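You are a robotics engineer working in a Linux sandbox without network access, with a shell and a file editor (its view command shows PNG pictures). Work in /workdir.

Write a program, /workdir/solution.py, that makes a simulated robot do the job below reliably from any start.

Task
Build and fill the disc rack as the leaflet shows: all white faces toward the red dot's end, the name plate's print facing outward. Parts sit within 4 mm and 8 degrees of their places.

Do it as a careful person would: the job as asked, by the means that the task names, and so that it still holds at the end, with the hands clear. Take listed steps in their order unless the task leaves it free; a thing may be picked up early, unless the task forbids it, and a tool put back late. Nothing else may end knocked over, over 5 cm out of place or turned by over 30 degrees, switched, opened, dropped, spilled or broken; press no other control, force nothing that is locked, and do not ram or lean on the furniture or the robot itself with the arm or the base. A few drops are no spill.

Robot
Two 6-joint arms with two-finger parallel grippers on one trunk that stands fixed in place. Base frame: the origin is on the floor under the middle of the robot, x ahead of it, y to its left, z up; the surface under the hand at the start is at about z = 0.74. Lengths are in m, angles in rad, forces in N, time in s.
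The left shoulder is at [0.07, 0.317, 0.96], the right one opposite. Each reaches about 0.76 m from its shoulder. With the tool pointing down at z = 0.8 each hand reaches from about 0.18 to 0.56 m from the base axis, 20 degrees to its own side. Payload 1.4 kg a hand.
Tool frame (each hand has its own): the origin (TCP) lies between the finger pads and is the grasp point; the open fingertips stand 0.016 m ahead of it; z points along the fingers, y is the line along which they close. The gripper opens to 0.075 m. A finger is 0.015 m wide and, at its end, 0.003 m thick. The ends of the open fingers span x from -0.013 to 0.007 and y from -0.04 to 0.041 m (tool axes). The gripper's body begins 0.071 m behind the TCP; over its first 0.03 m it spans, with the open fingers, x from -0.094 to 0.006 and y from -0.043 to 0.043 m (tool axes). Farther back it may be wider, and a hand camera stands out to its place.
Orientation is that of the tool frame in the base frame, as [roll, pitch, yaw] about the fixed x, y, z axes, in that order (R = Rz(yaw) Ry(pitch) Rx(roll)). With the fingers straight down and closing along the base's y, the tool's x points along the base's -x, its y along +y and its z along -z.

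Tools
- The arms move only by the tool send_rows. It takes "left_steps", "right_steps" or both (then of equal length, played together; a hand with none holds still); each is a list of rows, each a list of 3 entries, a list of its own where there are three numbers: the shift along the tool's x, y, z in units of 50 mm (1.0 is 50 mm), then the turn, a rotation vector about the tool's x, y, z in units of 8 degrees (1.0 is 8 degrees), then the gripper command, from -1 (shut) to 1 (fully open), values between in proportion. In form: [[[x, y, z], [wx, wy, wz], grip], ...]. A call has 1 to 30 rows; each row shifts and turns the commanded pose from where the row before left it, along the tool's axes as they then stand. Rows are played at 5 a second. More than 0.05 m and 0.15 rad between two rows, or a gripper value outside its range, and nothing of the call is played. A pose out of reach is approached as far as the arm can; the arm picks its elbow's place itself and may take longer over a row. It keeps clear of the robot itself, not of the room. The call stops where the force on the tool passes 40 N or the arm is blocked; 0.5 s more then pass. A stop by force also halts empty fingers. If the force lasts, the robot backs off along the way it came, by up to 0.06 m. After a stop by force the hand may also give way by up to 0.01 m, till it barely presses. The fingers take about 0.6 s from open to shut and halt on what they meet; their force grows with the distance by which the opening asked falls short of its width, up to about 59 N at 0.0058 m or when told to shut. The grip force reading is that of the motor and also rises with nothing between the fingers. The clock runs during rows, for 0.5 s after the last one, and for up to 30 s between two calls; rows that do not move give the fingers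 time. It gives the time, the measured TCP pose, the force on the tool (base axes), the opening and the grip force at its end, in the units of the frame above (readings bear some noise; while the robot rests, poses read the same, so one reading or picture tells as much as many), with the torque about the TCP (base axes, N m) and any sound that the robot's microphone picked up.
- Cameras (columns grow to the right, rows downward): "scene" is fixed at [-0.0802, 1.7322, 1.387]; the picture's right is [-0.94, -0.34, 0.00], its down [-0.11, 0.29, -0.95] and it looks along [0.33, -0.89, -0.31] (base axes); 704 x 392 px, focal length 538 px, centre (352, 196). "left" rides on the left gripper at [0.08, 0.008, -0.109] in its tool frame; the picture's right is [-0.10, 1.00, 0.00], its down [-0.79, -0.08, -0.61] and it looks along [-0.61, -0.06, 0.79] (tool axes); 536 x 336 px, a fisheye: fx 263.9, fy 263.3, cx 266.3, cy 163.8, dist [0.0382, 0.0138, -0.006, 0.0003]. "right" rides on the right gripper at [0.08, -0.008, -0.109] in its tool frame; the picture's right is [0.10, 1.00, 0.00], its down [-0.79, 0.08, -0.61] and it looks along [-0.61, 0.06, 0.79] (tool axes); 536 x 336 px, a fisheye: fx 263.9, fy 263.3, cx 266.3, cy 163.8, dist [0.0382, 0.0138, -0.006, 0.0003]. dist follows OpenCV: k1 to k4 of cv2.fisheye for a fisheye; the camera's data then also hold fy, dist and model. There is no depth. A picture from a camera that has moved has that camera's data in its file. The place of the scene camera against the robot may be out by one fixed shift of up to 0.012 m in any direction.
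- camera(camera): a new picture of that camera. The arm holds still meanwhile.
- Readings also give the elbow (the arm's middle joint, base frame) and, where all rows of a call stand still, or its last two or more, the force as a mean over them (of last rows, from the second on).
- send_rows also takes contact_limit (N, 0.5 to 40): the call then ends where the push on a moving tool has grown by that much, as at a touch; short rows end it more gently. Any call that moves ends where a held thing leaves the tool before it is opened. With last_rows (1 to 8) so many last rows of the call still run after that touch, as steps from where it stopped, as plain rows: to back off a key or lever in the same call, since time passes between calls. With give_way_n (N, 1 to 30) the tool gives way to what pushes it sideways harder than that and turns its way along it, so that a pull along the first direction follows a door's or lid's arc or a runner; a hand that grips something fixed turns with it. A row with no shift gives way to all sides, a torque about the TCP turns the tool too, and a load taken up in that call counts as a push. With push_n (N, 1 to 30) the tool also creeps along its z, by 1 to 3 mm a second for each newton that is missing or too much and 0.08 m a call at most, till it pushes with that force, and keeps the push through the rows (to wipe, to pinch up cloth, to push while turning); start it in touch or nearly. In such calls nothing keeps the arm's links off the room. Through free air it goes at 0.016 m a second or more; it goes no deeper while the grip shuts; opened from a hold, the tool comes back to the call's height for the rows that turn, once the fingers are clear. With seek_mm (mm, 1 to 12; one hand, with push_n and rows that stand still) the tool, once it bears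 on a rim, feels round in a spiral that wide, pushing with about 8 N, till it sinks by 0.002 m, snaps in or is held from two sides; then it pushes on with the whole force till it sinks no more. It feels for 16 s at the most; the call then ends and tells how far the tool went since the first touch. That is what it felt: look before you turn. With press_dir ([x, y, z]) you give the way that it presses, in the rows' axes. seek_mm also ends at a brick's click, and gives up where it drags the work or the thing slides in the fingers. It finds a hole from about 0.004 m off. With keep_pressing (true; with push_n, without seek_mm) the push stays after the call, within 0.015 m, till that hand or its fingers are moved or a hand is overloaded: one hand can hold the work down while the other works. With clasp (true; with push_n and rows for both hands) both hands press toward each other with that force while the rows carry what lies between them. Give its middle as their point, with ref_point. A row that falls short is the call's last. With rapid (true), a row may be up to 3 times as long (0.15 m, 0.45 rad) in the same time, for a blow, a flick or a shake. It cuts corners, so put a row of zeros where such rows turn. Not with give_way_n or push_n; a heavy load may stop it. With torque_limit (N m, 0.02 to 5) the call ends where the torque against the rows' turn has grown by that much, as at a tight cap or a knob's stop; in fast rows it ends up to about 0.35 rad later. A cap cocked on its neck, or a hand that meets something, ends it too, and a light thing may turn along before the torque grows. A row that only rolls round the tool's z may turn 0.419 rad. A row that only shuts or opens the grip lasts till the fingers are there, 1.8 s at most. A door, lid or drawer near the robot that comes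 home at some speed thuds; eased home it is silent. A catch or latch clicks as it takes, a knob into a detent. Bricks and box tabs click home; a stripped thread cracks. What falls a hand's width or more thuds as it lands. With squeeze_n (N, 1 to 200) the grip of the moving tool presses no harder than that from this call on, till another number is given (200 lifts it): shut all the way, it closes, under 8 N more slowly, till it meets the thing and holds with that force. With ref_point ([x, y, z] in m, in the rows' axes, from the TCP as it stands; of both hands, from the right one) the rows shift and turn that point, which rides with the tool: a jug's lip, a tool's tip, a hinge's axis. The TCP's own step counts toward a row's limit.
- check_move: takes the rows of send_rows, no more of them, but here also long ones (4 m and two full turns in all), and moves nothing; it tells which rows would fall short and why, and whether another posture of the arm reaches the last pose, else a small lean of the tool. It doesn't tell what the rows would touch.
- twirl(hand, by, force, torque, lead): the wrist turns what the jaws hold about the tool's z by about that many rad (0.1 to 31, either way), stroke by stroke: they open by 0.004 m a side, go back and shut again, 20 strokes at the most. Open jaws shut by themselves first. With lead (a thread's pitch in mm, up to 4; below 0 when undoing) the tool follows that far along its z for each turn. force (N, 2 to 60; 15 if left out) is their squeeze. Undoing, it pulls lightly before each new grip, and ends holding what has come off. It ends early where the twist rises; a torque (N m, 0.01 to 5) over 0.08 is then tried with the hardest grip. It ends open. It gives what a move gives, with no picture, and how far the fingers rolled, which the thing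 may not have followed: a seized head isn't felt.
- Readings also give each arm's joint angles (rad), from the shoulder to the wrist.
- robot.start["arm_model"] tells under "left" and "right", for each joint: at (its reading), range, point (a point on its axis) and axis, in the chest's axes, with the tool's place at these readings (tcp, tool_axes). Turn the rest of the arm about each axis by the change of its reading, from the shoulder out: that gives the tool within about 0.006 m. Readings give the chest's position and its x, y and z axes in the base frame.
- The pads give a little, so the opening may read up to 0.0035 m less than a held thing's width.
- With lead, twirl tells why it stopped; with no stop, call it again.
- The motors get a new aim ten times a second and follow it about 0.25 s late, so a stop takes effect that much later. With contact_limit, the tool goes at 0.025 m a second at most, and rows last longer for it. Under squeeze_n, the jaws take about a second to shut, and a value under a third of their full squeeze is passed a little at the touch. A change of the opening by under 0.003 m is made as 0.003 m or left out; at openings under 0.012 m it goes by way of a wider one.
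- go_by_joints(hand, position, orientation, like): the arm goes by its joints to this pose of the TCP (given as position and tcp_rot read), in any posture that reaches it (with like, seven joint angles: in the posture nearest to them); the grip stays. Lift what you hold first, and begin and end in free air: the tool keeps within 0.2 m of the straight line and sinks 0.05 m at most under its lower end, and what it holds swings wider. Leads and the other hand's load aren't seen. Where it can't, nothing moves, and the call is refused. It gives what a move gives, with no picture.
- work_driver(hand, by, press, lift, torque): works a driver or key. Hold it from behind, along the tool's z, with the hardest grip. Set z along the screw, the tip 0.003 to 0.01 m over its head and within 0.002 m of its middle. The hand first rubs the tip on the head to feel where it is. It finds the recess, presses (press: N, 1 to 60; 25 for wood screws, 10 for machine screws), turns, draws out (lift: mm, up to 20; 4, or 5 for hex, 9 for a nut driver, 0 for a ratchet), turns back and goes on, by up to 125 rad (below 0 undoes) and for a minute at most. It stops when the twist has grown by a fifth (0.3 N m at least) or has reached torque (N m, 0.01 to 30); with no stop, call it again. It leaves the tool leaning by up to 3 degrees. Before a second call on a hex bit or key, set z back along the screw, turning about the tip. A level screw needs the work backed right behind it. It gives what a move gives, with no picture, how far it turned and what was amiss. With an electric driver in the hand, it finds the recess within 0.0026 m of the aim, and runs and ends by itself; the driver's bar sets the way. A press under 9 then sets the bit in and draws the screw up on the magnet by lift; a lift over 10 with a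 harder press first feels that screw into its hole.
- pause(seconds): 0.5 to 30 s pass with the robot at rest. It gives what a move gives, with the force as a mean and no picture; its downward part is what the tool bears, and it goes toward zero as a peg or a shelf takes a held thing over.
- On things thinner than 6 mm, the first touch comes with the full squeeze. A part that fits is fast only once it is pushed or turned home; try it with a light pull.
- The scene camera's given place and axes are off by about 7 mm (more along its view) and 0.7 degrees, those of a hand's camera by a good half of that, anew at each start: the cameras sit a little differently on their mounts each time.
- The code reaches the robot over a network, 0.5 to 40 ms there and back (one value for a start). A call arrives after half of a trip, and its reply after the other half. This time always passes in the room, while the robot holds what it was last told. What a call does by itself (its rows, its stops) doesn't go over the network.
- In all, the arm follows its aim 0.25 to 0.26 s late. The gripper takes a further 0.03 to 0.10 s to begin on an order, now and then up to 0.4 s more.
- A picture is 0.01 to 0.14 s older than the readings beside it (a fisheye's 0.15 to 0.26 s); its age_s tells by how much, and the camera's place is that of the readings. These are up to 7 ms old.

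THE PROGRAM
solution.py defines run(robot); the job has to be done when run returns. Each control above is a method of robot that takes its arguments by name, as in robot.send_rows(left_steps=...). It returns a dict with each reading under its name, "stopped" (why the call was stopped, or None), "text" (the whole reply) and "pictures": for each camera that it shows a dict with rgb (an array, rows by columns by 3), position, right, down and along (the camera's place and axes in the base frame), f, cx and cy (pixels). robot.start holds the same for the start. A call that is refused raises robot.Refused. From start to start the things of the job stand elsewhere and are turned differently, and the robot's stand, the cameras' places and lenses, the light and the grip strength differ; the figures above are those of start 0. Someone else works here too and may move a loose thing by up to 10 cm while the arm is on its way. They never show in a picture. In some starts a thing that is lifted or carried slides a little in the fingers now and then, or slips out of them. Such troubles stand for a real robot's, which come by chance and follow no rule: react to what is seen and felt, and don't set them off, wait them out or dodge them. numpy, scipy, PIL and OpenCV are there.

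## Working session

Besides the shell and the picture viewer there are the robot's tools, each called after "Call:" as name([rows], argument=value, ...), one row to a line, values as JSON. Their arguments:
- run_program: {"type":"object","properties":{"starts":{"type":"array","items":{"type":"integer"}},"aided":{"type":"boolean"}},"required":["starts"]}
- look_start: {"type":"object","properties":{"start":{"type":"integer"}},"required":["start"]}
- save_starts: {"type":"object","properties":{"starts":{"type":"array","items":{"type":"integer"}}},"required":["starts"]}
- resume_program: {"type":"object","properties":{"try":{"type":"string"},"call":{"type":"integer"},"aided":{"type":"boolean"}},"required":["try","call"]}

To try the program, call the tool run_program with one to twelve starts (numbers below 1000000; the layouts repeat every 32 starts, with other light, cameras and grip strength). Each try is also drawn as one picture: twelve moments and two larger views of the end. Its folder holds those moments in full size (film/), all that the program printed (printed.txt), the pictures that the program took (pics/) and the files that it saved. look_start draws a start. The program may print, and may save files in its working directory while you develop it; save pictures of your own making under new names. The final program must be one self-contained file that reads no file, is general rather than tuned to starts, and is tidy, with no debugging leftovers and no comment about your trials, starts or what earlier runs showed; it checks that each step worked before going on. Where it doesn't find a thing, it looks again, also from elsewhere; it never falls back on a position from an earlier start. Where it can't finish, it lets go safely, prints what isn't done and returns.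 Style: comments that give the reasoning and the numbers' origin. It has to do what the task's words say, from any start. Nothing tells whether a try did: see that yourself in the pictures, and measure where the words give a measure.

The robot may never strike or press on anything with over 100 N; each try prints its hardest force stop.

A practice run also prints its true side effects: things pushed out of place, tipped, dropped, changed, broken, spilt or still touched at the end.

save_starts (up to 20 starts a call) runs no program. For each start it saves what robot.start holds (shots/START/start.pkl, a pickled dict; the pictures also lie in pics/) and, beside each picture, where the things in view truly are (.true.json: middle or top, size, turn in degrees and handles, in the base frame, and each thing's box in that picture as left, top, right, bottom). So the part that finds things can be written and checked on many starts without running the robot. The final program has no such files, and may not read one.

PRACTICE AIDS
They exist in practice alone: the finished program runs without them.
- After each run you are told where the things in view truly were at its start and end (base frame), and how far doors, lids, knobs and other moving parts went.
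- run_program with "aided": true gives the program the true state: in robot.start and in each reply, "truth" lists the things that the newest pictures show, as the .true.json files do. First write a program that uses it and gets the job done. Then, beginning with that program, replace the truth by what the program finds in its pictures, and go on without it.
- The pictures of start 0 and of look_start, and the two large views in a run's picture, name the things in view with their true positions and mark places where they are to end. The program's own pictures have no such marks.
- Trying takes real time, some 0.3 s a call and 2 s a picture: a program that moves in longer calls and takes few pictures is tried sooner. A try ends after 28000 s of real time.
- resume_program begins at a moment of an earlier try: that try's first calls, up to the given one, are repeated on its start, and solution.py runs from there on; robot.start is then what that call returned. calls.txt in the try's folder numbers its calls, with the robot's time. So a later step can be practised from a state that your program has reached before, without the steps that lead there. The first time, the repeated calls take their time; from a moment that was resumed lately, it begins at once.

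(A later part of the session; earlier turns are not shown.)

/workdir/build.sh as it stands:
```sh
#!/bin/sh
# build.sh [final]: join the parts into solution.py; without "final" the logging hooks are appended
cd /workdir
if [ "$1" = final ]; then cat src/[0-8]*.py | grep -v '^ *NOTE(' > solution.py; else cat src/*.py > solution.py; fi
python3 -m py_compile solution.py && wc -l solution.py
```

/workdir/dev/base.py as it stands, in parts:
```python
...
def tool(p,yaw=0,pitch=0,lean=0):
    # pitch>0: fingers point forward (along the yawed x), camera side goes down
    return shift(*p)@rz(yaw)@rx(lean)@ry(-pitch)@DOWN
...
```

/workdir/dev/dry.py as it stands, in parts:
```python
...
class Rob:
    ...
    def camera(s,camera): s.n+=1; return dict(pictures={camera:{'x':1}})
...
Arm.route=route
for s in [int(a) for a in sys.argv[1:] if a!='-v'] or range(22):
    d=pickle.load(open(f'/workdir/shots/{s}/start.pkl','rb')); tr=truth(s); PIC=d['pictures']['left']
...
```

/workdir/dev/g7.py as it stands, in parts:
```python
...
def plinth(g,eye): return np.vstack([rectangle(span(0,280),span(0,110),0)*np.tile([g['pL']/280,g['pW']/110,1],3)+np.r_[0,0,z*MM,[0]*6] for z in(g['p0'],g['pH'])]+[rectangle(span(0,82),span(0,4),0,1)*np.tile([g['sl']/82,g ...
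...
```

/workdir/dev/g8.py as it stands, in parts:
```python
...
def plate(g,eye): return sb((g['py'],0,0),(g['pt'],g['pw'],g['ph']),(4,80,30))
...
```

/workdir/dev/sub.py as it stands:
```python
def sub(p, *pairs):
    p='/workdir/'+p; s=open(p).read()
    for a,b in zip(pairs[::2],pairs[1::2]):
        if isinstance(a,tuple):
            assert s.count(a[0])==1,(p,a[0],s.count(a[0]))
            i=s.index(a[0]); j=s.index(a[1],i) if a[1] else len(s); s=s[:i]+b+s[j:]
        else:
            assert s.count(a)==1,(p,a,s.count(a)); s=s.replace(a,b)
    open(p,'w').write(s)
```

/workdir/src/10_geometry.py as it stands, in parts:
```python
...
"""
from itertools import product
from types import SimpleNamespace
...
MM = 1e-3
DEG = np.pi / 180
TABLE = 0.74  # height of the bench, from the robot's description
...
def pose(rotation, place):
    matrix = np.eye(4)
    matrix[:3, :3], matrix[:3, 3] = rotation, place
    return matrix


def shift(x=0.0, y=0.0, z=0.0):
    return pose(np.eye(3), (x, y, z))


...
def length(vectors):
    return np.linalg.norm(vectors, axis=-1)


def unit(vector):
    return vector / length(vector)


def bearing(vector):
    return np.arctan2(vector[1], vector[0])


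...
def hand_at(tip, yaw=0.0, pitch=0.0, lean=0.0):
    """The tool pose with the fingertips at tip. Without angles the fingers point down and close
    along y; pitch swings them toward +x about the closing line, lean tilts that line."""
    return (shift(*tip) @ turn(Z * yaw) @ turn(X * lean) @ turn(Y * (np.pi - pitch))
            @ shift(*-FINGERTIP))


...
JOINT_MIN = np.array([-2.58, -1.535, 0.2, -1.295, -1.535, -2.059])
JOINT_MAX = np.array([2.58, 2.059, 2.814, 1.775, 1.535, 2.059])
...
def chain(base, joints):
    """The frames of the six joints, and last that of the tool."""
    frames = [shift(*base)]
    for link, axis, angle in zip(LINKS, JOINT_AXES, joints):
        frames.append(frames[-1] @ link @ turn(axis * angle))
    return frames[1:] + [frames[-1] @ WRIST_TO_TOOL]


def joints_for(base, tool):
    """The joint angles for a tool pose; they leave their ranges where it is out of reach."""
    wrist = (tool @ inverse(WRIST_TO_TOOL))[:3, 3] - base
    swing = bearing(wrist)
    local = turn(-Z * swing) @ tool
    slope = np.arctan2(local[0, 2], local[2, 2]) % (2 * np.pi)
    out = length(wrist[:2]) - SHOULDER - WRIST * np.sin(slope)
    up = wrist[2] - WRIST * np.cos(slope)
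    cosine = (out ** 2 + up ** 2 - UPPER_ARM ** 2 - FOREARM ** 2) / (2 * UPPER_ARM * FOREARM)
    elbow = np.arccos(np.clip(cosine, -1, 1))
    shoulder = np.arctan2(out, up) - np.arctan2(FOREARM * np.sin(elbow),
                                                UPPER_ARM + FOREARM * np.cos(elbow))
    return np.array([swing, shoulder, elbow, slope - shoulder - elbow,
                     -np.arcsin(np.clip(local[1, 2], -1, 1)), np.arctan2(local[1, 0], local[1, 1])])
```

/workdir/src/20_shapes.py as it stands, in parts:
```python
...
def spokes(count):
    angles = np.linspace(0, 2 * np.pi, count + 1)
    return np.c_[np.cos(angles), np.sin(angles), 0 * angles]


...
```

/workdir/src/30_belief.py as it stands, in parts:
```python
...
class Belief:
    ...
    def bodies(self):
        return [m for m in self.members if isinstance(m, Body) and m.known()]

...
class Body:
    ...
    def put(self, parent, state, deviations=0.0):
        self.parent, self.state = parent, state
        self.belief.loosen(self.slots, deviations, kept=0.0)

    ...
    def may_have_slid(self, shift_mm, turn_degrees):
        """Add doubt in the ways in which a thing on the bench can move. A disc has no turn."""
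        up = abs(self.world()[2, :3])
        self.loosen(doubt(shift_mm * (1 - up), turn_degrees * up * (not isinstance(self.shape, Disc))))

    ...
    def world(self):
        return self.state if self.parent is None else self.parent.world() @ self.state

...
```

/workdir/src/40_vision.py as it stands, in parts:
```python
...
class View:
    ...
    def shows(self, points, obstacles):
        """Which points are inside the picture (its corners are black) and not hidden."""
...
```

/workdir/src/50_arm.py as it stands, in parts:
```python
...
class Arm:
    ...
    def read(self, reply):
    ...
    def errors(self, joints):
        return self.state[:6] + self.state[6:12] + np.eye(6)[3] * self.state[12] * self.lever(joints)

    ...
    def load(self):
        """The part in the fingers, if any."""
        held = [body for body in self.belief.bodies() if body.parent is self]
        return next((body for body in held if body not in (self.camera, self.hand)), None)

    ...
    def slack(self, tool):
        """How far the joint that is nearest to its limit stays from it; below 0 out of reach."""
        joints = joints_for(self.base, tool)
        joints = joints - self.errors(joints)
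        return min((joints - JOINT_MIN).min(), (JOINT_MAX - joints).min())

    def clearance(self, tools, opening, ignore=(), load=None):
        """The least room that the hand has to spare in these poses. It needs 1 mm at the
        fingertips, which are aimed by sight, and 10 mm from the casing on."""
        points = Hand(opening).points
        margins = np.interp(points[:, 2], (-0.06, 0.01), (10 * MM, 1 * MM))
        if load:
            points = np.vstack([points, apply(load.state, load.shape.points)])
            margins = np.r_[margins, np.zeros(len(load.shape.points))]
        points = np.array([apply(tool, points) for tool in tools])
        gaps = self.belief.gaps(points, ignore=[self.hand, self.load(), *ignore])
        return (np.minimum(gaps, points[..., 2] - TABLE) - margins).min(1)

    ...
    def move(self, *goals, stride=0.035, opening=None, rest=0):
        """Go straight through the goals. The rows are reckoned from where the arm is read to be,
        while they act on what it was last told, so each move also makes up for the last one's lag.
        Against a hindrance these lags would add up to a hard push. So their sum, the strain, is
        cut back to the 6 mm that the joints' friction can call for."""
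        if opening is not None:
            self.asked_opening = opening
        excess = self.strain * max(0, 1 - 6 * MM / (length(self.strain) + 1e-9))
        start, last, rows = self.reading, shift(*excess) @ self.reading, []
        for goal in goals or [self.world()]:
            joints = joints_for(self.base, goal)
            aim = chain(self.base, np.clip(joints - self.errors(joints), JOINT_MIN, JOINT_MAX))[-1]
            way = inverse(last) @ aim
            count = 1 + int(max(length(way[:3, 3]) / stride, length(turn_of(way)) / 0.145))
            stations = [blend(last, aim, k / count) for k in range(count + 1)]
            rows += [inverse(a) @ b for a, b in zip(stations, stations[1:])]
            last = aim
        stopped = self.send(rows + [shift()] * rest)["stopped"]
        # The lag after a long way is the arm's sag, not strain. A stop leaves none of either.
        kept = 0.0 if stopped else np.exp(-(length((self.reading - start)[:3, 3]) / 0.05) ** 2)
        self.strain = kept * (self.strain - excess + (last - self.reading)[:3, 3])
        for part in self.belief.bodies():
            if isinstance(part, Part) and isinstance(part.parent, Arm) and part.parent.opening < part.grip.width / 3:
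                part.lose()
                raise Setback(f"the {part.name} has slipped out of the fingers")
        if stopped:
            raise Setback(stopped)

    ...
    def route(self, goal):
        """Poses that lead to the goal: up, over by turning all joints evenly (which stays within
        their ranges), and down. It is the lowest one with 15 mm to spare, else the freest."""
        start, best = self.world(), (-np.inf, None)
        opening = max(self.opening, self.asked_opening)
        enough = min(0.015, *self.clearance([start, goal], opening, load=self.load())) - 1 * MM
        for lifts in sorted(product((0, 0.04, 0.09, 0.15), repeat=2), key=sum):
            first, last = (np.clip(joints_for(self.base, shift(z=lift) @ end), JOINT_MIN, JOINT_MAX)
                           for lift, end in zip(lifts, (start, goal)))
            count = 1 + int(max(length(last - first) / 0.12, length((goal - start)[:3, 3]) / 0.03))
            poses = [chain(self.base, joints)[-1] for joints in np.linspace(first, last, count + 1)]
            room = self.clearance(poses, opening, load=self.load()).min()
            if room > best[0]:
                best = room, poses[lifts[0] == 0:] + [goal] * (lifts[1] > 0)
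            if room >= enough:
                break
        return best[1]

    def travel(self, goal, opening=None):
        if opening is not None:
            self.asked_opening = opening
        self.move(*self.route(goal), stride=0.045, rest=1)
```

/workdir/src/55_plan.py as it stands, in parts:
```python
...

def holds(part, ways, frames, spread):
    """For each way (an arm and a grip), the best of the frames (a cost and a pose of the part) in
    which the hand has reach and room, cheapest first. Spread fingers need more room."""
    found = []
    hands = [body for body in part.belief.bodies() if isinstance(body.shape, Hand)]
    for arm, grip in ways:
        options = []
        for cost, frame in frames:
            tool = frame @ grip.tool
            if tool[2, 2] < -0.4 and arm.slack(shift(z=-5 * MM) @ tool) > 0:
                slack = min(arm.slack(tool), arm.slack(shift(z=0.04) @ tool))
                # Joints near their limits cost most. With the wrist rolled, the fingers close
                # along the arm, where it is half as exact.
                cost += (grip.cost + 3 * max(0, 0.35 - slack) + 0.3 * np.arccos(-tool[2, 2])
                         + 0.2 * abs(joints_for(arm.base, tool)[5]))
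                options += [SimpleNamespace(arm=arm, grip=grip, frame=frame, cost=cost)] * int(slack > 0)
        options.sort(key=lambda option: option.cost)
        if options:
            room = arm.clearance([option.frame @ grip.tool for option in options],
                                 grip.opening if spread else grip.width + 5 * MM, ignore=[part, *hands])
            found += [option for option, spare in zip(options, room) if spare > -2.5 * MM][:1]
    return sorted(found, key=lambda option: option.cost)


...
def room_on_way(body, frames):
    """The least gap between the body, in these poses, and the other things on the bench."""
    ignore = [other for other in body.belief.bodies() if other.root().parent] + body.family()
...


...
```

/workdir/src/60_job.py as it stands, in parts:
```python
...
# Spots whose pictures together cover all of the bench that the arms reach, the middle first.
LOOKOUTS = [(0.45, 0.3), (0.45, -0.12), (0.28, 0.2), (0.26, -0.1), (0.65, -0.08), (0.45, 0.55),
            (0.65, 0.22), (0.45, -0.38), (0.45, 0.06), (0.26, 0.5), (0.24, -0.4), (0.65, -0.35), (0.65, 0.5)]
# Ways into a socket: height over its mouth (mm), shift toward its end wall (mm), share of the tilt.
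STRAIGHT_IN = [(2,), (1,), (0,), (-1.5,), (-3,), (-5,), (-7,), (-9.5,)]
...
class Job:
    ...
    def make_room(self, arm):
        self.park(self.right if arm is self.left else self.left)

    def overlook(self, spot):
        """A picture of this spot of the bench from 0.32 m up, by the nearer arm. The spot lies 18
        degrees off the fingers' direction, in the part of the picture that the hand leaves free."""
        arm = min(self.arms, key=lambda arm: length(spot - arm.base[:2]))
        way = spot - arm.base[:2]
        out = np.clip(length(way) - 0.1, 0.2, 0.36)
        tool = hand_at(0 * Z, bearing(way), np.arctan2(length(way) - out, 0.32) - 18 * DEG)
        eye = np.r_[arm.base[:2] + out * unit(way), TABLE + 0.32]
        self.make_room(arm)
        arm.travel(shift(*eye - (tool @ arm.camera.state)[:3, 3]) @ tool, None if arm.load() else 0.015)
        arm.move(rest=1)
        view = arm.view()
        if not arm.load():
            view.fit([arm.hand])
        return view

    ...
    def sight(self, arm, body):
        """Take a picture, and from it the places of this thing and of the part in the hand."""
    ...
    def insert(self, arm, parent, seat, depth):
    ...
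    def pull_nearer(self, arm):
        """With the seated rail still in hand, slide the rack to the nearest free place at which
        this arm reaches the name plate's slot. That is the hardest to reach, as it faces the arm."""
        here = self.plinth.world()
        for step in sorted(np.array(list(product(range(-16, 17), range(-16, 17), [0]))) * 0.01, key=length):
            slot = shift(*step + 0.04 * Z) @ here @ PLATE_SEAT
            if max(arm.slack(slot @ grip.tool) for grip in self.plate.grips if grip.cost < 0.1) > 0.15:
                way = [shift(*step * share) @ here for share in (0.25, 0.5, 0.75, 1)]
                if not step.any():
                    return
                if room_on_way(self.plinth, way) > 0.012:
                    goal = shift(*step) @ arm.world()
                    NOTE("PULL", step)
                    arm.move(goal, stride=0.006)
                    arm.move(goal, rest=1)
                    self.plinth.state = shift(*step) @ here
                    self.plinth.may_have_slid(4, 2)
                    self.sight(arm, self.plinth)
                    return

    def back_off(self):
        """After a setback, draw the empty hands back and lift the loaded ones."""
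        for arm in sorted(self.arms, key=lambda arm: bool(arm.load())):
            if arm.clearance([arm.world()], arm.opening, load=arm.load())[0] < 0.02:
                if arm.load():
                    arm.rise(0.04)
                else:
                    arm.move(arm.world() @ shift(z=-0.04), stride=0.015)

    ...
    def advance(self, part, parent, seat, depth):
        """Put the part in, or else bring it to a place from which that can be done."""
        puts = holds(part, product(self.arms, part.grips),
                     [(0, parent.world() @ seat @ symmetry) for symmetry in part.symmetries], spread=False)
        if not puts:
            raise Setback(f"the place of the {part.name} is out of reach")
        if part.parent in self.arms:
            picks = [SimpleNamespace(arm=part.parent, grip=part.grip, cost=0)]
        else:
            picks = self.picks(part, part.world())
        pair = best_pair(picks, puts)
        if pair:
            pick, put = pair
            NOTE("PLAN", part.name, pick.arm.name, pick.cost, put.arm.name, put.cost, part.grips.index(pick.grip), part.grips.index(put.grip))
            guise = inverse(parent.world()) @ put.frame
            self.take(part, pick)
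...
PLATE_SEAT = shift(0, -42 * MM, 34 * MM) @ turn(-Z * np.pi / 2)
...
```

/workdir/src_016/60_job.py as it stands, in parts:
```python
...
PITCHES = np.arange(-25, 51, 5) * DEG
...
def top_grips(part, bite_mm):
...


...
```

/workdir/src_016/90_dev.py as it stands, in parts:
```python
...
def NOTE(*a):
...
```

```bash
                NOTE("SETBACK", str(setback))
                shaken = True
        raise Setback(f"the {part.name} could not be put in")

    def build(self):
        try:
            self.find(self.plinth, self.holder, self.rail, *self.discs)
        except Setback as setback:
            print(f"Beginning, though {setback}.")
        self.install(self.rail, self.plinth, RAIL_SEAT, 14 * MM)
        for part, x in zip(self.dividers, POCKETS):
            self.install(part, self.rail, shift(x * MM, 0, 27 * MM), 18 * MM)
        for x in GAPS:
            part = min((disc for disc in self.discs if disc.parent is None),
                       key=lambda disc: length(disc.world()[:3, 3] - self.right.base) if disc.known() else np.inf)
            self.install(part, self.rail, shift(x * MM, 0, 41 * MM) @ turn(Z * np.pi), 29 * MM)
        self.install(self.plate, self.plinth, PLATE_SEAT, 9 * MM)


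RAIL_SEAT = shift(0, 18 * MM, 28 * MM)
PLATE_SEAT = shift(0, -42 * MM, 34 * MM) @ turn(-Z * np.pi / 2)


def resting(part):
    """How a held part can rest on the bench: on the side that points away from the hand."""
    level = min((shift(), turn(Y * np.pi / 2), turn(-Y * np.pi / 2)), key=lambda level: (level @ part.grip.tool)[2, 2] - 0.1 * abs(level[2, 0]))
    return shift(z=-apply(level, part.shape.points)[:, 2].min()) @ level


def in_fingers(held, slip_mm):
    closing = abs(held[1, :3]).round()
    return doubt(np.where(closing, 0.2, slip_mm), np.where(closing, 1.5 * slip_mm, 0.4))


def run(robot):
    job = Job(robot)
    job.build()
    for arm in job.arms:
        job.park(arm)
E
python3 - <<'E'
import sys; sys.path.insert(0,'/workdir/dev')
from sub import sub
sub('src/40_vision.py',"def sightings(self, shape, count):","def sightings(self, shape):","len(found) < count","len(found) < shape.rivals",
"self.sightings(body.shape, body.shape.rivals)\n                  for","self.sightings(body.shape) for")
sub('dev/dry.py',
('class FV:','ro=Arm.route'),
'''class FV(View):
    def __init__(s,camera,picture): s.camera=camera; s.belief=camera.belief; s.picture=PIC; s.size=np.array([536,336])
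    def fit(s,*a,**k): return .9
    support=fit
    def sees(s,p): return s.shows(p[None,:3,3]+.01*Z,s.belief.bodies())[0] and length((p-s.camera.world())[:3,3])<.5
    def search(s,b):
        if s.sees(W[b.name]): b.put(None,W[b.name]); return .9
    def sightings(s,shape): return [p for p in W['discs'] if s.sees(p) and s.belief.gaps(p[None,:3,3]+.005*Z,[])[0]>0]
    def recognise(s,b,places,need): b.put(None,places[int(places[0][0,3]*1e3)%2]); return .9
S.View=FV
co=Job.close_on
def close_on(self,arm,part,guise,grip):
    arm.robot.w[arm.name]=grip.width-.001; p=part.world()[:2,3]
    if part in self.discs and part.parent is None: W['discs']=[d for d in W['discs'] if length(d[:2,3]-p)>.02]
    return co(self,arm,part,guise,grip)
Job.close_on=close_on
dr=Job.drag
def drag(self,disc):
    p=disc.world()[:2,3]; dr(self,disc); q=min((a.world()@shift(*FINGERTIP) for a in self.arms),key=lambda T:T[2,3])[:2,3]
    W['discs']=[d for d in W['discs'] if length(d[:2,3]-p)>.02]+[shift(*(p+.65*(q-p)),.74)]
Job.drag=drag
''',
"V and a[0] not in('aim','IN','HOME','given')","(V and a[0]=='PLAN' or a[0] in('DRAG','RELAY','PULL') or a[0]=='PLAN' and (max(a[3],a[5])>1.5 or a[4]=='right'))",
"tr=truth(s)","tr=truth(s); PIC=d['pictures']['left']",
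"assert length(p)<=1 and","assert np.isfinite([p,w]).all() and length(p)<=1 and")
E
nproc; time python3 dev/dry.py -v 1
```

```text
2Traceback (most recent call last):
  File "/workdir/dev/dry.py", line 4, in <module>
    S=load(); from sol import *
  File "/workdir/dev/dbg.py", line 8, in load
    for f in sorted(glob.glob('/workdir/src/[0-8]*.py')): exec(compile(open(f).read(),f,'exec'),S.__dict__)
                                                          ~~~~^^^^^^^^^^^^^^^^^^^^^^^^^^^^^^^^^^^^^^^^^^^^^
  File "/workdir/src/20_shapes.py", line 85, in <module>
    class Shape:
    ...<23 lines>...
            return gaps
  File "/workdir/src/20_shapes.py", line 95, in Shape
    @cached_property
     ^^^^^^^^^^^^^^^
NameError: name 'cached_property' is not defined

real	0m0.287s
user	0m0.213s
sys	0m0.041s
```

```bash
cd /workdir && sed -i 's/^from itertools import product/from functools import cached_property\nfrom itertools import product/' src/10_geometry.py && time python3 dev/dry.py -v 1
```

```text
    PLAN rail left 0.27 left 0.1 5 5
    PLAN divider no. 1 left 0.11 left 0.07 6 6
    PLAN divider no. 2 left 0.09 left 0.05 6 6
    PLAN divider no. 3 left 0.08 left 0.05 6 6
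    PLAN divider no. 4 left 0.06 left 0.04 6 6
    PLAN divider no. 5 left 0.12 left 0.03 6 6
    PLAN divider no. 6 left 0.08 left 0.03 6 6
    PLAN divider no. 7 left 0.07 left 0.04 6 6
    PLAN disc no. 6 left 0.69 left 0.85 10 10
    PLAN disc no. 7 right 0.11 left 0.17 12 0
    PLAN disc no. 4 right 0.18 left 0.16 12 0
    PLAN disc no. 5 right 0.16 left 0.16 12 0
    PLAN disc no. 3 left 0.69 left 0.9 17 17
    PLAN disc no. 1 right 0.11 left 0.14 5 0
    PLAN disc no. 2 right 0.11 left 0.15 5 0
    PLAN disc no. 8 left 0.93 left 0.87 17 17
    PLAN name plate left 0.64 left 0.39 21 21
1 526s 161 pictures, cpu 8 
real	0m7.818s
user	0m7.752s
sys	0m0.064s
```

```bash
cd /workdir && python3 - <<'E'
import sys; sys.path.insert(0,'/workdir/dev')
from sub import sub
sub('src/60_job.py',"""        puts = holds(part, product(self.arms, part.grips),
""","""        puts = holds(part, product(self.arms, [grip for grip in part.grips if abs(grip.tool[0, 1]) > 0.9]),
""")
E
(python3 dev/dry.py 0 1 2 3 4 5 6 7 8 9 10 > /tmp/a 2>&1 &  python3 dev/dry.py 11 12 13 14 15 16 17 18 19 20 21 > /tmp/b 2>&1; wait); cat /tmp/a /tmp/b | uniq | cut -c1-150
```

```text
    route left  clear 0.030 slack -0.26 [0.302 0.401 0.976] [0.434 0.531 0.95 ]
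    route left  clear 0.030 slack -0.27 [0.302 0.401 0.976] [0.428 0.064 0.949]
0 632s 179 pictures, cpu 8 
1 591s 173 pictures, cpu 8 
    route left  clear 0.030 slack -0.26 [0.302 0.401 0.976] [0.434 0.531 0.95 ]
    route left  clear 0.030 slack -0.27 [0.302 0.401 0.976] [0.428 0.064 0.949]
2 632s 177 pictures, cpu 8 
    route left  clear 0.030 slack -0.26 [0.302 0.401 0.976] [0.434 0.531 0.95 ]
    route left  clear 0.030 slack -0.27 [0.302 0.401 0.976] [0.428 0.064 0.949]
3 639s 179 pictures, cpu 8 
    route left  clear 0.030 slack -0.26 [0.302 0.401 0.976] [0.434 0.531 0.95 ]
    PULL [-0.01  0.    0.  ]
    DRAG disc no. 3 [0.68 0.  ]
4 656s 180 pictures, cpu 7 
    route left  clear 0.030 slack -0.26 [0.302 0.401 0.976] [0.434 0.531 0.95 ]
    route left  clear 0.030 slack -0.27 [0.302 0.401 0.976] [0.428 0.064 0.949]
5 611s 177 pictures, cpu 7 
    PLAN disc no. 1 left 0.12 right 0.96 12 2
6 618s 172 pictures, cpu 8 
    PLAN name plate left 2.15 left 0.42 21 21
7 591s 171 pictures, cpu 8 
    DRAG disc no. 8 [ 0.75 -0.27]
8 621s 177 pictures, cpu 8 
    RELAY rail right
    DRAG disc no. 6 [ 0.18 -0.03]
    DRAG disc no. 6 [ 0.19 -0.  ]
9 645s 183 pictures, cpu 10 
10 612s 172 pictures, cpu 8 
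    route left  clear 0.030 slack -0.26 [0.302 0.401 0.976] [0.434 0.531 0.95 ]
    route left  clear 0.030 slack -0.27 [0.302 0.401 0.976] [0.428 0.064 0.949]
11 642s 177 pictures, cpu 8 
    route left  clear 0.030 slack -0.26 [0.302 0.401 0.976] [0.434 0.531 0.95 ]
    route left  clear 0.030 slack -0.27 [0.302 0.401 0.976] [0.428 0.064 0.949]
12 641s 179 pictures, cpu 8 
    route left  clear 0.030 slack -0.26 [0.302 0.401 0.976] [0.434 0.531 0.95 ]
    RELAY rail left
    PULL [ 0.03 -0.04  0.  ]
    route left  clear -0.015 slack 0.42 [0.64  0.149 0.746] [0.374 0.402 0.838]
    PLAN divider no. 7 left 1.07 left 1.69 15 15
    PLAN disc no. 8 right 0.24 left 1.72 12 2
    route left disc no. 8 clear 0.015 slack -0.20 [0.326 0.02  0.9  ] [0.689 0.2   0.897]
Trying again, as the left hand stays 47 mm off its aim at the rail.
    PLAN disc no. 8 left 0 left 1.72 2 2
    route left disc no. 8 clear 0.001 slack -0.20 [0.609 0.214 0.806] [0.689 0.2   0.897]
Trying again, as the left hand stays 47 mm off its aim at the rail.
    PLAN disc no. 8 left 0 left 1.72 2 2
    route left disc no. 8 clear 0.001 slack -0.20 [0.609 0.214 0.806] [0.689 0.2   0.897]
Trying again, as the left hand stays 47 mm off its aim at the rail.
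    PLAN disc no. 8 left 0 left 1.72 2 2
    route left disc no. 8 clear 0.001 slack -0.20 [0.609 0.214 0.806] [0.689 0.2   0.897]
Trying again, as the left hand stays 47 mm off its aim at the rail.
    PLAN disc no. 8 left 0 left 1.72 2 2
    route left disc no. 8 clear 0.001 slack -0.20 [0.609 0.214 0.806] [0.689 0.2   0.897]
Trying again, as the left hand stays 47 mm off its aim at the rail.
    PLAN disc no. 8 left 0 left 1.72 2 2
    route left disc no. 8 clear 0.001 slack -0.20 [0.609 0.214 0.806] [0.689 0.2   0.897]
Trying again, as the left hand stays 47 mm off its aim at the rail.
    PLAN disc no. 8 left 0 left 1.72 2 2
    route left disc no. 8 clear 0.001 slack -0.20 [0.609 0.214 0.806] [0.689 0.2   0.897]
Trying again, as the left hand stays 47 mm off its aim at the rail.
    PLAN disc no. 8 left 0 left 1.72 2 2
    route left disc no. 8 clear 0.001 slack -0.20 [0.609 0.214 0.806] [0.689 0.2   0.897]
Trying again, as the left hand stays 47 mm off its aim at the rail.
13 362s 114 pictures, cpu 3 the disc no. 8 could not be put in
14 611s 172 pictures, cpu 8 
    route left  clear 0.030 slack -0.26 [0.302 0.401 0.976] [0.434 0.531 0.95 ]
    route left  clear 0.030 slack -0.27 [0.302 0.401 0.976] [0.428 0.064 0.949]
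15 634s 177 pictures, cpu 8 
    route left  clear 0.030 slack -0.26 [0.302 0.401 0.976] [0.434 0.531 0.95 ]
    route left  clear 0.030 slack -0.27 [0.302 0.401 0.976] [0.428 0.064 0.949]
16 614s 177 pictures, cpu 8 
    route left  clear 0.030 slack -0.26 [0.302 0.401 0.976] [0.434 0.531 0.95 ]
    route left  clear 0.030 slack -0.27 [0.302 0.401 0.976] [0.428 0.064 0.949]
Beginning, though not found: disc no. 8.
    PLAN disc no. 6 left 1.38 right 0.91 17 2
    route left  clear 0.030 slack -0.26 [0.302 0.401 0.976] [0.434 0.531 0.95 ]
    route left  clear 0.030 slack -0.27 [0.302 0.401 0.976] [0.428 0.064 0.949]
Trying again, as not found: disc no. 8.
    route left  clear 0.030 slack -0.26 [0.302 0.401 0.976] [0.434 0.531 0.95 ]
    route left  clear 0.030 slack -0.27 [0.302 0.401 0.976] [0.428 0.064 0.949]
Trying again, as not found: disc no. 8.
    route left  clear 0.030 slack -0.26 [0.302 0.401 0.976] [0.434 0.531 0.95 ]
    route left  clear 0.030 slack -0.27 [0.302 0.401 0.976] [0.428 0.064 0.949]
Trying again, as not found: disc no. 8.
    route left  clear 0.030 slack -0.26 [0.302 0.401 0.976] [0.434 0.531 0.95 ]
    route left  clear 0.030 slack -0.27 [0.302 0.401 0.976] [0.428 0.064 0.949]
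Trying again, as not found: disc no. 8.
    route left  clear 0.030 slack -0.26 [0.302 0.401 0.976] [0.434 0.531 0.95 ]
    route left  clear 0.030 slack -0.27 [0.302 0.401 0.976] [0.428 0.064 0.949]
Trying again, as not found: disc no. 8.
    route left  clear 0.030 slack -0.26 [0.302 0.401 0.976] [0.434 0.531 0.95 ]
    route left  clear 0.030 slack -0.27 [0.302 0.401 0.976] [0.428 0.064 0.949]
Trying again, as not found: disc no. 8.
    route left  clear 0.030 slack -0.26 [0.302 0.401 0.976] [0.434 0.531 0.95 ]
    route left  clear 0.030 slack -0.27 [0.302 0.401 0.976] [0.428 0.064 0.949]
Trying again, as not found: disc no. 8.
    route left  clear 0.030 slack -0.26 [0.302 0.401 0.976] [0.434 0.531 0.95 ]
    route left  clear 0.030 slack -0.27 [0.302 0.401 0.976] [0.428 0.064 0.949]
Trying again, as not found: disc no. 8.
17 1096s 265 pictures, cpu 10 the disc no. 8 could not be put in
    route left  clear 0.030 slack -0.26 [0.302 0.401 0.976] [0.434 0.531 0.95 ]
    route left  clear 0.030 slack -0.27 [0.302 0.401 0.976] [0.428 0.064 0.949]
    PLAN disc no. 6 left 0.25 right 0.73 13 1
    RELAY disc no. 7 right
    PLAN disc no. 7 left 0.12 right 0.88 5 0
    RELAY disc no. 8 right
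    PLAN disc no. 8 left 0.12 right 1.45 5 2
Trying again, as the place of the disc no. 5 is out of reach.
18 420s 117 pictures, cpu 5 the disc no. 5 could not be put in
    route left  clear 0.030 slack -0.26 [0.302 0.401 0.976] [0.434 0.531 0.95 ]
    route left  clear 0.030 slack -0.27 [0.302 0.401 0.976] [0.428 0.064 0.949]
    PULL [0.01 0.   0.  ]
Trying again, as the place of the name plate is out of reach.
19 629s 172 pictures, cpu 8 the name plate could not be put in
    DRAG disc no. 8 [ 0.72 -0.07]
20 643s 177 pictures, cpu 8 
21 603s 172 pictures, cpu 8 
```

```bash
cd /workdir && python3 - <<'E'
import sys; sys.path.insert(0,'/workdir/dev')
from sub import sub
sub('src/60_job.py',('        out = np.clip(length(way) - 0.1','        arm.move(rest=1)\n        view'),
'''        tools = []
        for pitch in PITCHES:
            tool = hand_at(0 * Z, bearing(way), pitch)
            eye = np.r_[spot - unit(way) * 0.32 * np.tan(pitch + 18 * DEG), TABLE + 0.32]
            tools.append(shift(*eye - (tool @ arm.camera.state)[:3, 3]) @ tool)
        self.make_room(arm)
        arm.travel(max(tools, key=lambda tool: min(arm.slack(tool), 0.03)), None if arm.load() else 0.015)
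''',
"for grip in self.plate.grips if grip.cost < 0.1)","for grip in top_grips(self.plate.shape.size, 11 * MM, pitches=[0]))")
E
cat > dev/cov.py <<'E'
import sys; sys.argv=sys.argv[:1]+['-v']; src=open('/workdir/dev/dry.py').read(); exec(src[:src.index('for s in [int')])
d=pickle.load(open('/workdir/shots/1/start.pkl','rb')); PIC=d['pictures']['left']; job=Job(Rob(d))
xs=np.arange(.8,.12,-.04); ys=np.arange(.75,-.6,-.04); P=np.array([(x,y,.745) for x in xs for y in ys]); n=np.zeros(len(P),int); first=np.full(len(P),-1)
for k,s in enumerate(LOOKOUTS):
    v=job.overlook(np.array(s)); e=v.camera.world()[:3,3]; print(s,e,round(np.degrees(np.arccos(-v.camera.parent.world()[2,2]))),end='; ')
    ok=length(P-e)<.5
    for o in spokes(4)[:4]: ok&=v.shows(P+.02*o,job.belief.bodies())
    n+=ok; first[ok&(first<0)]=k
print()
for x,r,f in zip(xs,n.reshape(len(xs),-1),first.reshape(len(xs),-1)): print('%.2f'%x,''.join('.123456789abc'[i] for i in r),' ',''.join('0123456789abcdef.'[i] for i in f))
E
python3 dev/cov.py
```

```text
(0.45, 0.3) [0.346 0.3   1.06 ] 0; (0.45, -0.12) [ 0.356 -0.164  1.06 ] 0; (0.28, 0.2) [0.265 0.207 1.06 ] 15; (0.26, -0.1) [ 0.248 -0.112  1.06 ] 15; (0.65, -0.08) [ 0.416 -0.167  1.06 ] 20; (0.45, 0.55) [0.336 0.477 1.06 ] 5; (0.65, 0.22) [0.402 0.254 1.06 ] 20; (0.45, -0.38) [ 0.348 -0.359  1.06 ] 0; (0.45, 0.06) [0.334 0.131 1.06 ] 5; (0.26, 0.5) [0.248 0.488 1.06 ] 15; (0.24, -0.4) [ 0.25  -0.405  1.06 ] 20; (0.65, -0.35) [ 0.401 -0.329  1.06 ] 20; (0.65, 0.5) [0.413 0.42  1.06 ] 20; 
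0.80 ........11............111.........   ........cc............444.........
0.76 ....1.111222211.1..1.1112222.11...   ....c.ccc666666.6..4.4444444.bb...
0.72 ...111233222222222111123333221111.   ...ccc55566666666444444111144bbbb.
0.68 ..11113443333333332212344433321111   ..cccc500555666644444411111114bbbb
0.64 .111134443444333542233444432221122   .cccc0000555566600444411111111bb77
0.60 1111234557654435443334554532222222   cccc000000225560000443111111111777
0.56 2111224344544355443445445553223222   5ccc000000022500000043111111111777
0.52 2222122444445534555443454444311111   5550000000020000000033111111117777
0.48 2212223444443454444555555444211111   5550000000000000000001111111377777
0.44 1122233443333344433445555333211111   5500000000000000000001111333377777
0.40 1112223333333343333456544433111111   5550000000000000000001133333777777
0.36 11111.12222221112234554333211...11   55555.222222221100000123333aa...77
0.32 2111..11222211221224444432111...11   5555..99222222111110222238aaa...aa
0.28 2211111111.11122222144442211111111   5599999999.222111112222288aaaaaaaa
0.24 211111111....233332223321111111111   599999999....211112222228aaaaaaaaa
0.20 1111111.....1123322222321...111111   9999999.....3311122222228...aaaaaa
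0.16 111111.......1112222221.......1111   999999.......3332222222.......aaaa
```

```bash
cd /workdir && python3 - <<'E'
import sys; sys.path.insert(0,'/workdir/dev')
from sub import sub
sub('src/60_job.py',('LOOKOUTS = [','# Ways into'),
'''LOOKOUTS = [(0.42, 0.3), (0.42, -0.12), (0.24, -0.08), (0.24, 0.22), (0.62, -0.08), (0.42, 0.55), (0.62, 0.22),
            (0.4, -0.38), (0.42, 0.06), (0.22, 0.46), (0.22, -0.35), (0.62, -0.35), (0.62, 0.5)]
''')
E
python3 dev/cov.py;  (python3 dev/dry.py 13 17 4 > /tmp/a 2>&1 &  python3 dev/dry.py 18 19 3 20 > /tmp/b 2>&1; wait); cat /tmp/a /tmp/b | uniq | cut -c1-150 | head -40
```

```text
(0.42, 0.3) [0.346 0.3   1.06 ] 5; (0.42, -0.12) [ 0.327 -0.166  1.06 ] 0; (0.24, -0.08) [ 0.212 -0.115  1.06 ] 10; (0.24, 0.22) [0.25  0.215 1.06 ] 20; (0.62, -0.08) [ 0.387 -0.171  1.06 ] 20; (0.42, 0.55) [0.308 0.473 1.06 ] 5; (0.62, 0.22) [0.414 0.249 1.06 ] 15; (0.4, -0.38) [ 0.328 -0.363  1.06 ] 5; (0.42, 0.06) [0.333 0.118 1.06 ] 0; (0.22, 0.46) [0.228 0.468 1.06 ] 20; (0.22, -0.35) [ 0.258 -0.362  1.06 ] 25; (0.62, -0.35) [ 0.413 -0.332  1.06 ] 15; (0.62, 0.5) [0.385 0.416 1.06 ] 20; 
0.80 ............1.....................   ............6.....................
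0.76 ........12211........11222...111..   ........c6666........44444...bbb..
0.72 ....1.12222221.1211.1122222211111.   ....c.c666666c.8666.444444444bbbb.
0.68 ...1113433223332232222334332221111   ...ccc505566666664444411111444bbbb
0.64 ..21134443443333342232344433321111   ..5cc0000555666640444411111114bbbb
0.60 .111334454554434543335444422221112   .ccc00000533556400044411111111bbb7
0.56 1111223355564334443545644432222122   cccc000000335550000022111111111b77
0.52 211222244454333544555554333111.112   5cc000000003550000002211111111.777
0.48 22222233444354544455545553311.1111   55500000000300000000021111111.7777
0.44 2222233344433255444576555432111111   5500000000000000000001111112777777
0.40 1122233333333244433565555421111111   5500000000000000000001111227777777
0.36 1112232122223344233575644411111122   5550000333330000000001122277777777
0.32 111111112222222112456543321...1222   55555333333333111000012228a...a777
0.28 121....22222211122244444221.111111   555....3333333111111222288a.aaaaaa
0.24 221111.111211122222344432211111111   559999.9993333111112222388aaaaaaaa
0.20 2111111111..2233332334322111111111   5999999999..2211112222388aaaaaaaaa
0.16 11111111......12211111211...111111   99999999......31133333388...aaaaaa
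    RELAY rail left
    PULL [-0.05 -0.02  0.  ]
    route left disc no. 2 clear 0.016 slack -0.04 [0.325 0.017 0.898] [0.611 0.103 0.896]
13 660s 184 pictures, cpu 8 
    PLAN disc no. 8 left 0.87 right 1.59 16 2
    route right disc no. 8 clear 0.030 slack -0.17 [0.298 0.073 0.89 ] [0.442 0.175 0.897]
Trying again, as the right hand stays 38 mm off its aim at the rail.
    PLAN disc no. 8 right 0 right 1.59 2 2
    route right disc no. 8 clear 0.008 slack -0.17 [0.401 0.115 0.824] [0.442 0.175 0.897]
Trying again, as the right hand stays 38 mm off its aim at the rail.
    PLAN disc no. 8 right 0 right 1.59 2 2
    route right disc no. 8 clear 0.008 slack -0.17 [0.401 0.115 0.824] [0.442 0.175 0.897]
Trying again, as the right hand stays 38 mm off its aim at the rail.
    PLAN disc no. 8 right 0 right 1.59 2 2
    route right disc no. 8 clear 0.008 slack -0.17 [0.401 0.115 0.824] [0.442 0.175 0.897]
Trying again, as the right hand stays 38 mm off its aim at the rail.
    PLAN disc no. 8 right 0 right 1.59 2 2
    route right disc no. 8 clear 0.008 slack -0.17 [0.401 0.115 0.824] [0.442 0.175 0.897]
Trying again, as the right hand stays 38 mm off its aim at the rail.
    PLAN disc no. 8 right 0 right 1.59 2 2
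    route right disc no. 8 clear 0.008 slack -0.17 [0.401 0.115 0.824] [0.442 0.175 0.897]
Trying again, as the right hand stays 38 mm off its aim at the rail.
    PLAN disc no. 8 right 0 right 1.59 2 2
    route right disc no. 8 clear 0.008 slack -0.17 [0.401 0.115 0.824] [0.442 0.175 0.897]
Trying again, as the right hand stays 38 mm off its aim at the rail.
    PLAN disc no. 8 right 0 right 1.59 2 2
    route right disc no. 8 clear 0.008 slack -0.17 [0.401 0.115 0.824] [0.442 0.175 0.897]
Trying again, as the right hand stays 38 mm off its aim at the rail.
17 349s 112 pictures, cpu 4 the disc no. 8 could not be put in
    PULL [-0.01  0.    0.  ]
    DRAG disc no. 7 [0.68 0.  ]
4 654s 180 pictures, cpu 8 
    PLAN disc no. 7 left 0.25 right 0.73 13 1
    RELAY disc no. 8 right
    PLAN disc no. 8 left 0.12 right 0.88 5 0
    RELAY disc no. 6 right
    PLAN disc no. 6 left 0.12 right 1.45 5 2
Trying again, as the place of the disc no. 5 is out of reach.
18 417s 117 pictures, cpu 5 the disc no. 5 could not be put in
    PULL [-0.05  0.02  0.  ]
```

```bash
cd /workdir && python3 - <<'E'
import sys; sys.path.insert(0,'/workdir/dev')
from sub import sub
sub('src/10_geometry.py','''def joints_for(base, tool):
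    """The joint angles for a tool pose; they leave their ranges where it is out of reach."""''',
'''def joints_for(base, tool, bent=0.0):
    """The joint angles for a tool pose, whether in range or not. The elbow stays this far bent,
    and the arm then points at a pose that is too far."""''',
"elbow = np.arccos(np.clip(cosine, -1, 1))","elbow = np.arccos(np.clip(cosine, -1, np.cos(bent)))")
sub('src/50_arm.py',
'''            joints = joints_for(self.base, goal)
            aim = chain(self.base, np.clip(joints - self.errors(joints), JOINT_MIN, JOINT_MAX))[-1]
''','''            joints = self.posture(goal)
            aim = chain(self.base, joints - self.errors(joints))[-1]
''',
'''    def clearance(self''','''    def posture(self, tool):
        """The true joint angles that come nearest to this pose."""
        joints = joints_for(self.base, tool, bent=JOINT_MIN[2] + self.errors(self.joints)[2])
        return np.clip(joints, JOINT_MIN + self.errors(joints), JOINT_MAX + self.errors(joints))

    def clearance(self''',
'''            first, last = (np.clip(joints_for(self.base, shift(z=lift) @ end), JOINT_MIN, JOINT_MAX)
                           for lift, end in zip(lifts, (start, goal)))
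''','''            first, last = (self.posture(shift(z=lift) @ end) for lift, end in zip(lifts, (start, goal)))
''')
sub('src/55_plan.py',"def holds(part, ways, frames, spread):","def holds(part, ways, frames, spread, headroom=0.04):","shift(z=0.04) @ tool","shift(z=headroom) @ tool")
sub('src/60_job.py',"for symmetry in part.symmetries], spread=False)","for symmetry in part.symmetries], spread=False, headroom=depth + 0.03)",
'''        if part.parent in self.arms:
''','''        if part.parent is not self.holder:
            puts = [put for put in puts if put.cost < puts[0].cost + 0.7]
        if part.parent in self.arms:
''',
("        for step in sorted(np.array(list(product(range(-16","    def back_off"),
'''        way = ((here @ PLATE_SEAT)[:3, 3] - arm.base) * (1, 1, 0)
        steps = sorted(np.array(list(product(range(-20, 21), range(-20, 21), [0]))) * 0.01,
                       key=lambda step: max(length(way + step), 0.52) + 0.2 * length(step))
        step = next(step for step in steps if not step.any() or
                    room_on_way(self.plinth, [shift(*step * k / 6) @ here for k in range(1, 7)]) > 0.012)
        if step.any():
            goal = shift(*step) @ arm.world()
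            NOTE("PULL", step, length(way + step))
            arm.move(goal, stride=0.006)
            arm.move(goal, rest=1)
            self.plinth.state = shift(*step) @ here
            self.plinth.may_have_slid(4, 2)
            self.sight(arm, self.plinth)

''')
E
(python3 dev/dry.py 0 1 2 3 4 5 6 7 8 9 10 > /tmp/a 2>&1 &  python3 dev/dry.py 11 12 13 14 15 16 17 18 19 20 21 > /tmp/b 2>&1; wait); cat /tmp/a /tmp/b | awk '!s[$0]++' | cut -c1-150
```

```text
0 626s 179 pictures, cpu 8 
1 604s 176 pictures, cpu 8 
2 622s 176 pictures, cpu 8 
3 636s 179 pictures, cpu 9 
    PULL [-0.01  0.    0.  ] 0.51
    DRAG disc no. 7 [0.68 0.  ]
4 654s 180 pictures, cpu 8 
5 616s 179 pictures, cpu 8 
    RELAY disc no. 1 left
6 621s 175 pictures, cpu 9 
    PLAN name plate left 2.15 left 0.42 21 21
7 594s 172 pictures, cpu 8 
    DRAG disc no. 8 [ 0.75 -0.27]
8 620s 177 pictures, cpu 9 
    RELAY rail right
    DRAG disc no. 7 [ 0.18 -0.03]
    DRAG disc no. 7 [ 0.19 -0.  ]
9 636s 182 pictures, cpu 13 
10 630s 177 pictures, cpu 10 
11 645s 179 pictures, cpu 8 
12 634s 179 pictures, cpu 8 
    RELAY rail left
    PULL [-0.04  0.04  0.  ] 0.52
13 648s 181 pictures, cpu 8 
14 601s 172 pictures, cpu 8 
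15 629s 177 pictures, cpu 8 
16 619s 179 pictures, cpu 8 
    RELAY disc no. 8 left
    PLAN disc no. 6 left 1.38 right 0.9 17 2
    PLAN disc no. 2 left 0.12 right 0.33 5 0
17 619s 180 pictures, cpu 9 
    PLAN disc no. 7 left 0.25 right 0.91 13 0
    RELAY disc no. 8 right
    PLAN disc no. 8 left 0.12 right 0.88 5 0
    RELAY disc no. 6 right
    PLAN disc no. 6 left 0.12 right 1.65 5 2
Trying again, as the place of the disc no. 5 is out of reach.
18 420s 117 pictures, cpu 6 the disc no. 5 could not be put in
    PULL [-0.06  0.02  0.  ] 0.52
    PLAN disc no. 7 left 0.12 right 0.38 12 1
19 629s 177 pictures, cpu 9 
    DRAG disc no. 7 [ 0.72 -0.07]
20 655s 180 pictures, cpu 10 
21 621s 176 pictures, cpu 10 
```

```bash
cd /workdir && ./build.sh && df -h . | tail -1 && du -sh runs
```

```text
1524 solution.py
/dev/vda        252G  4.3G   77G   6% /
2.9G	runs
```

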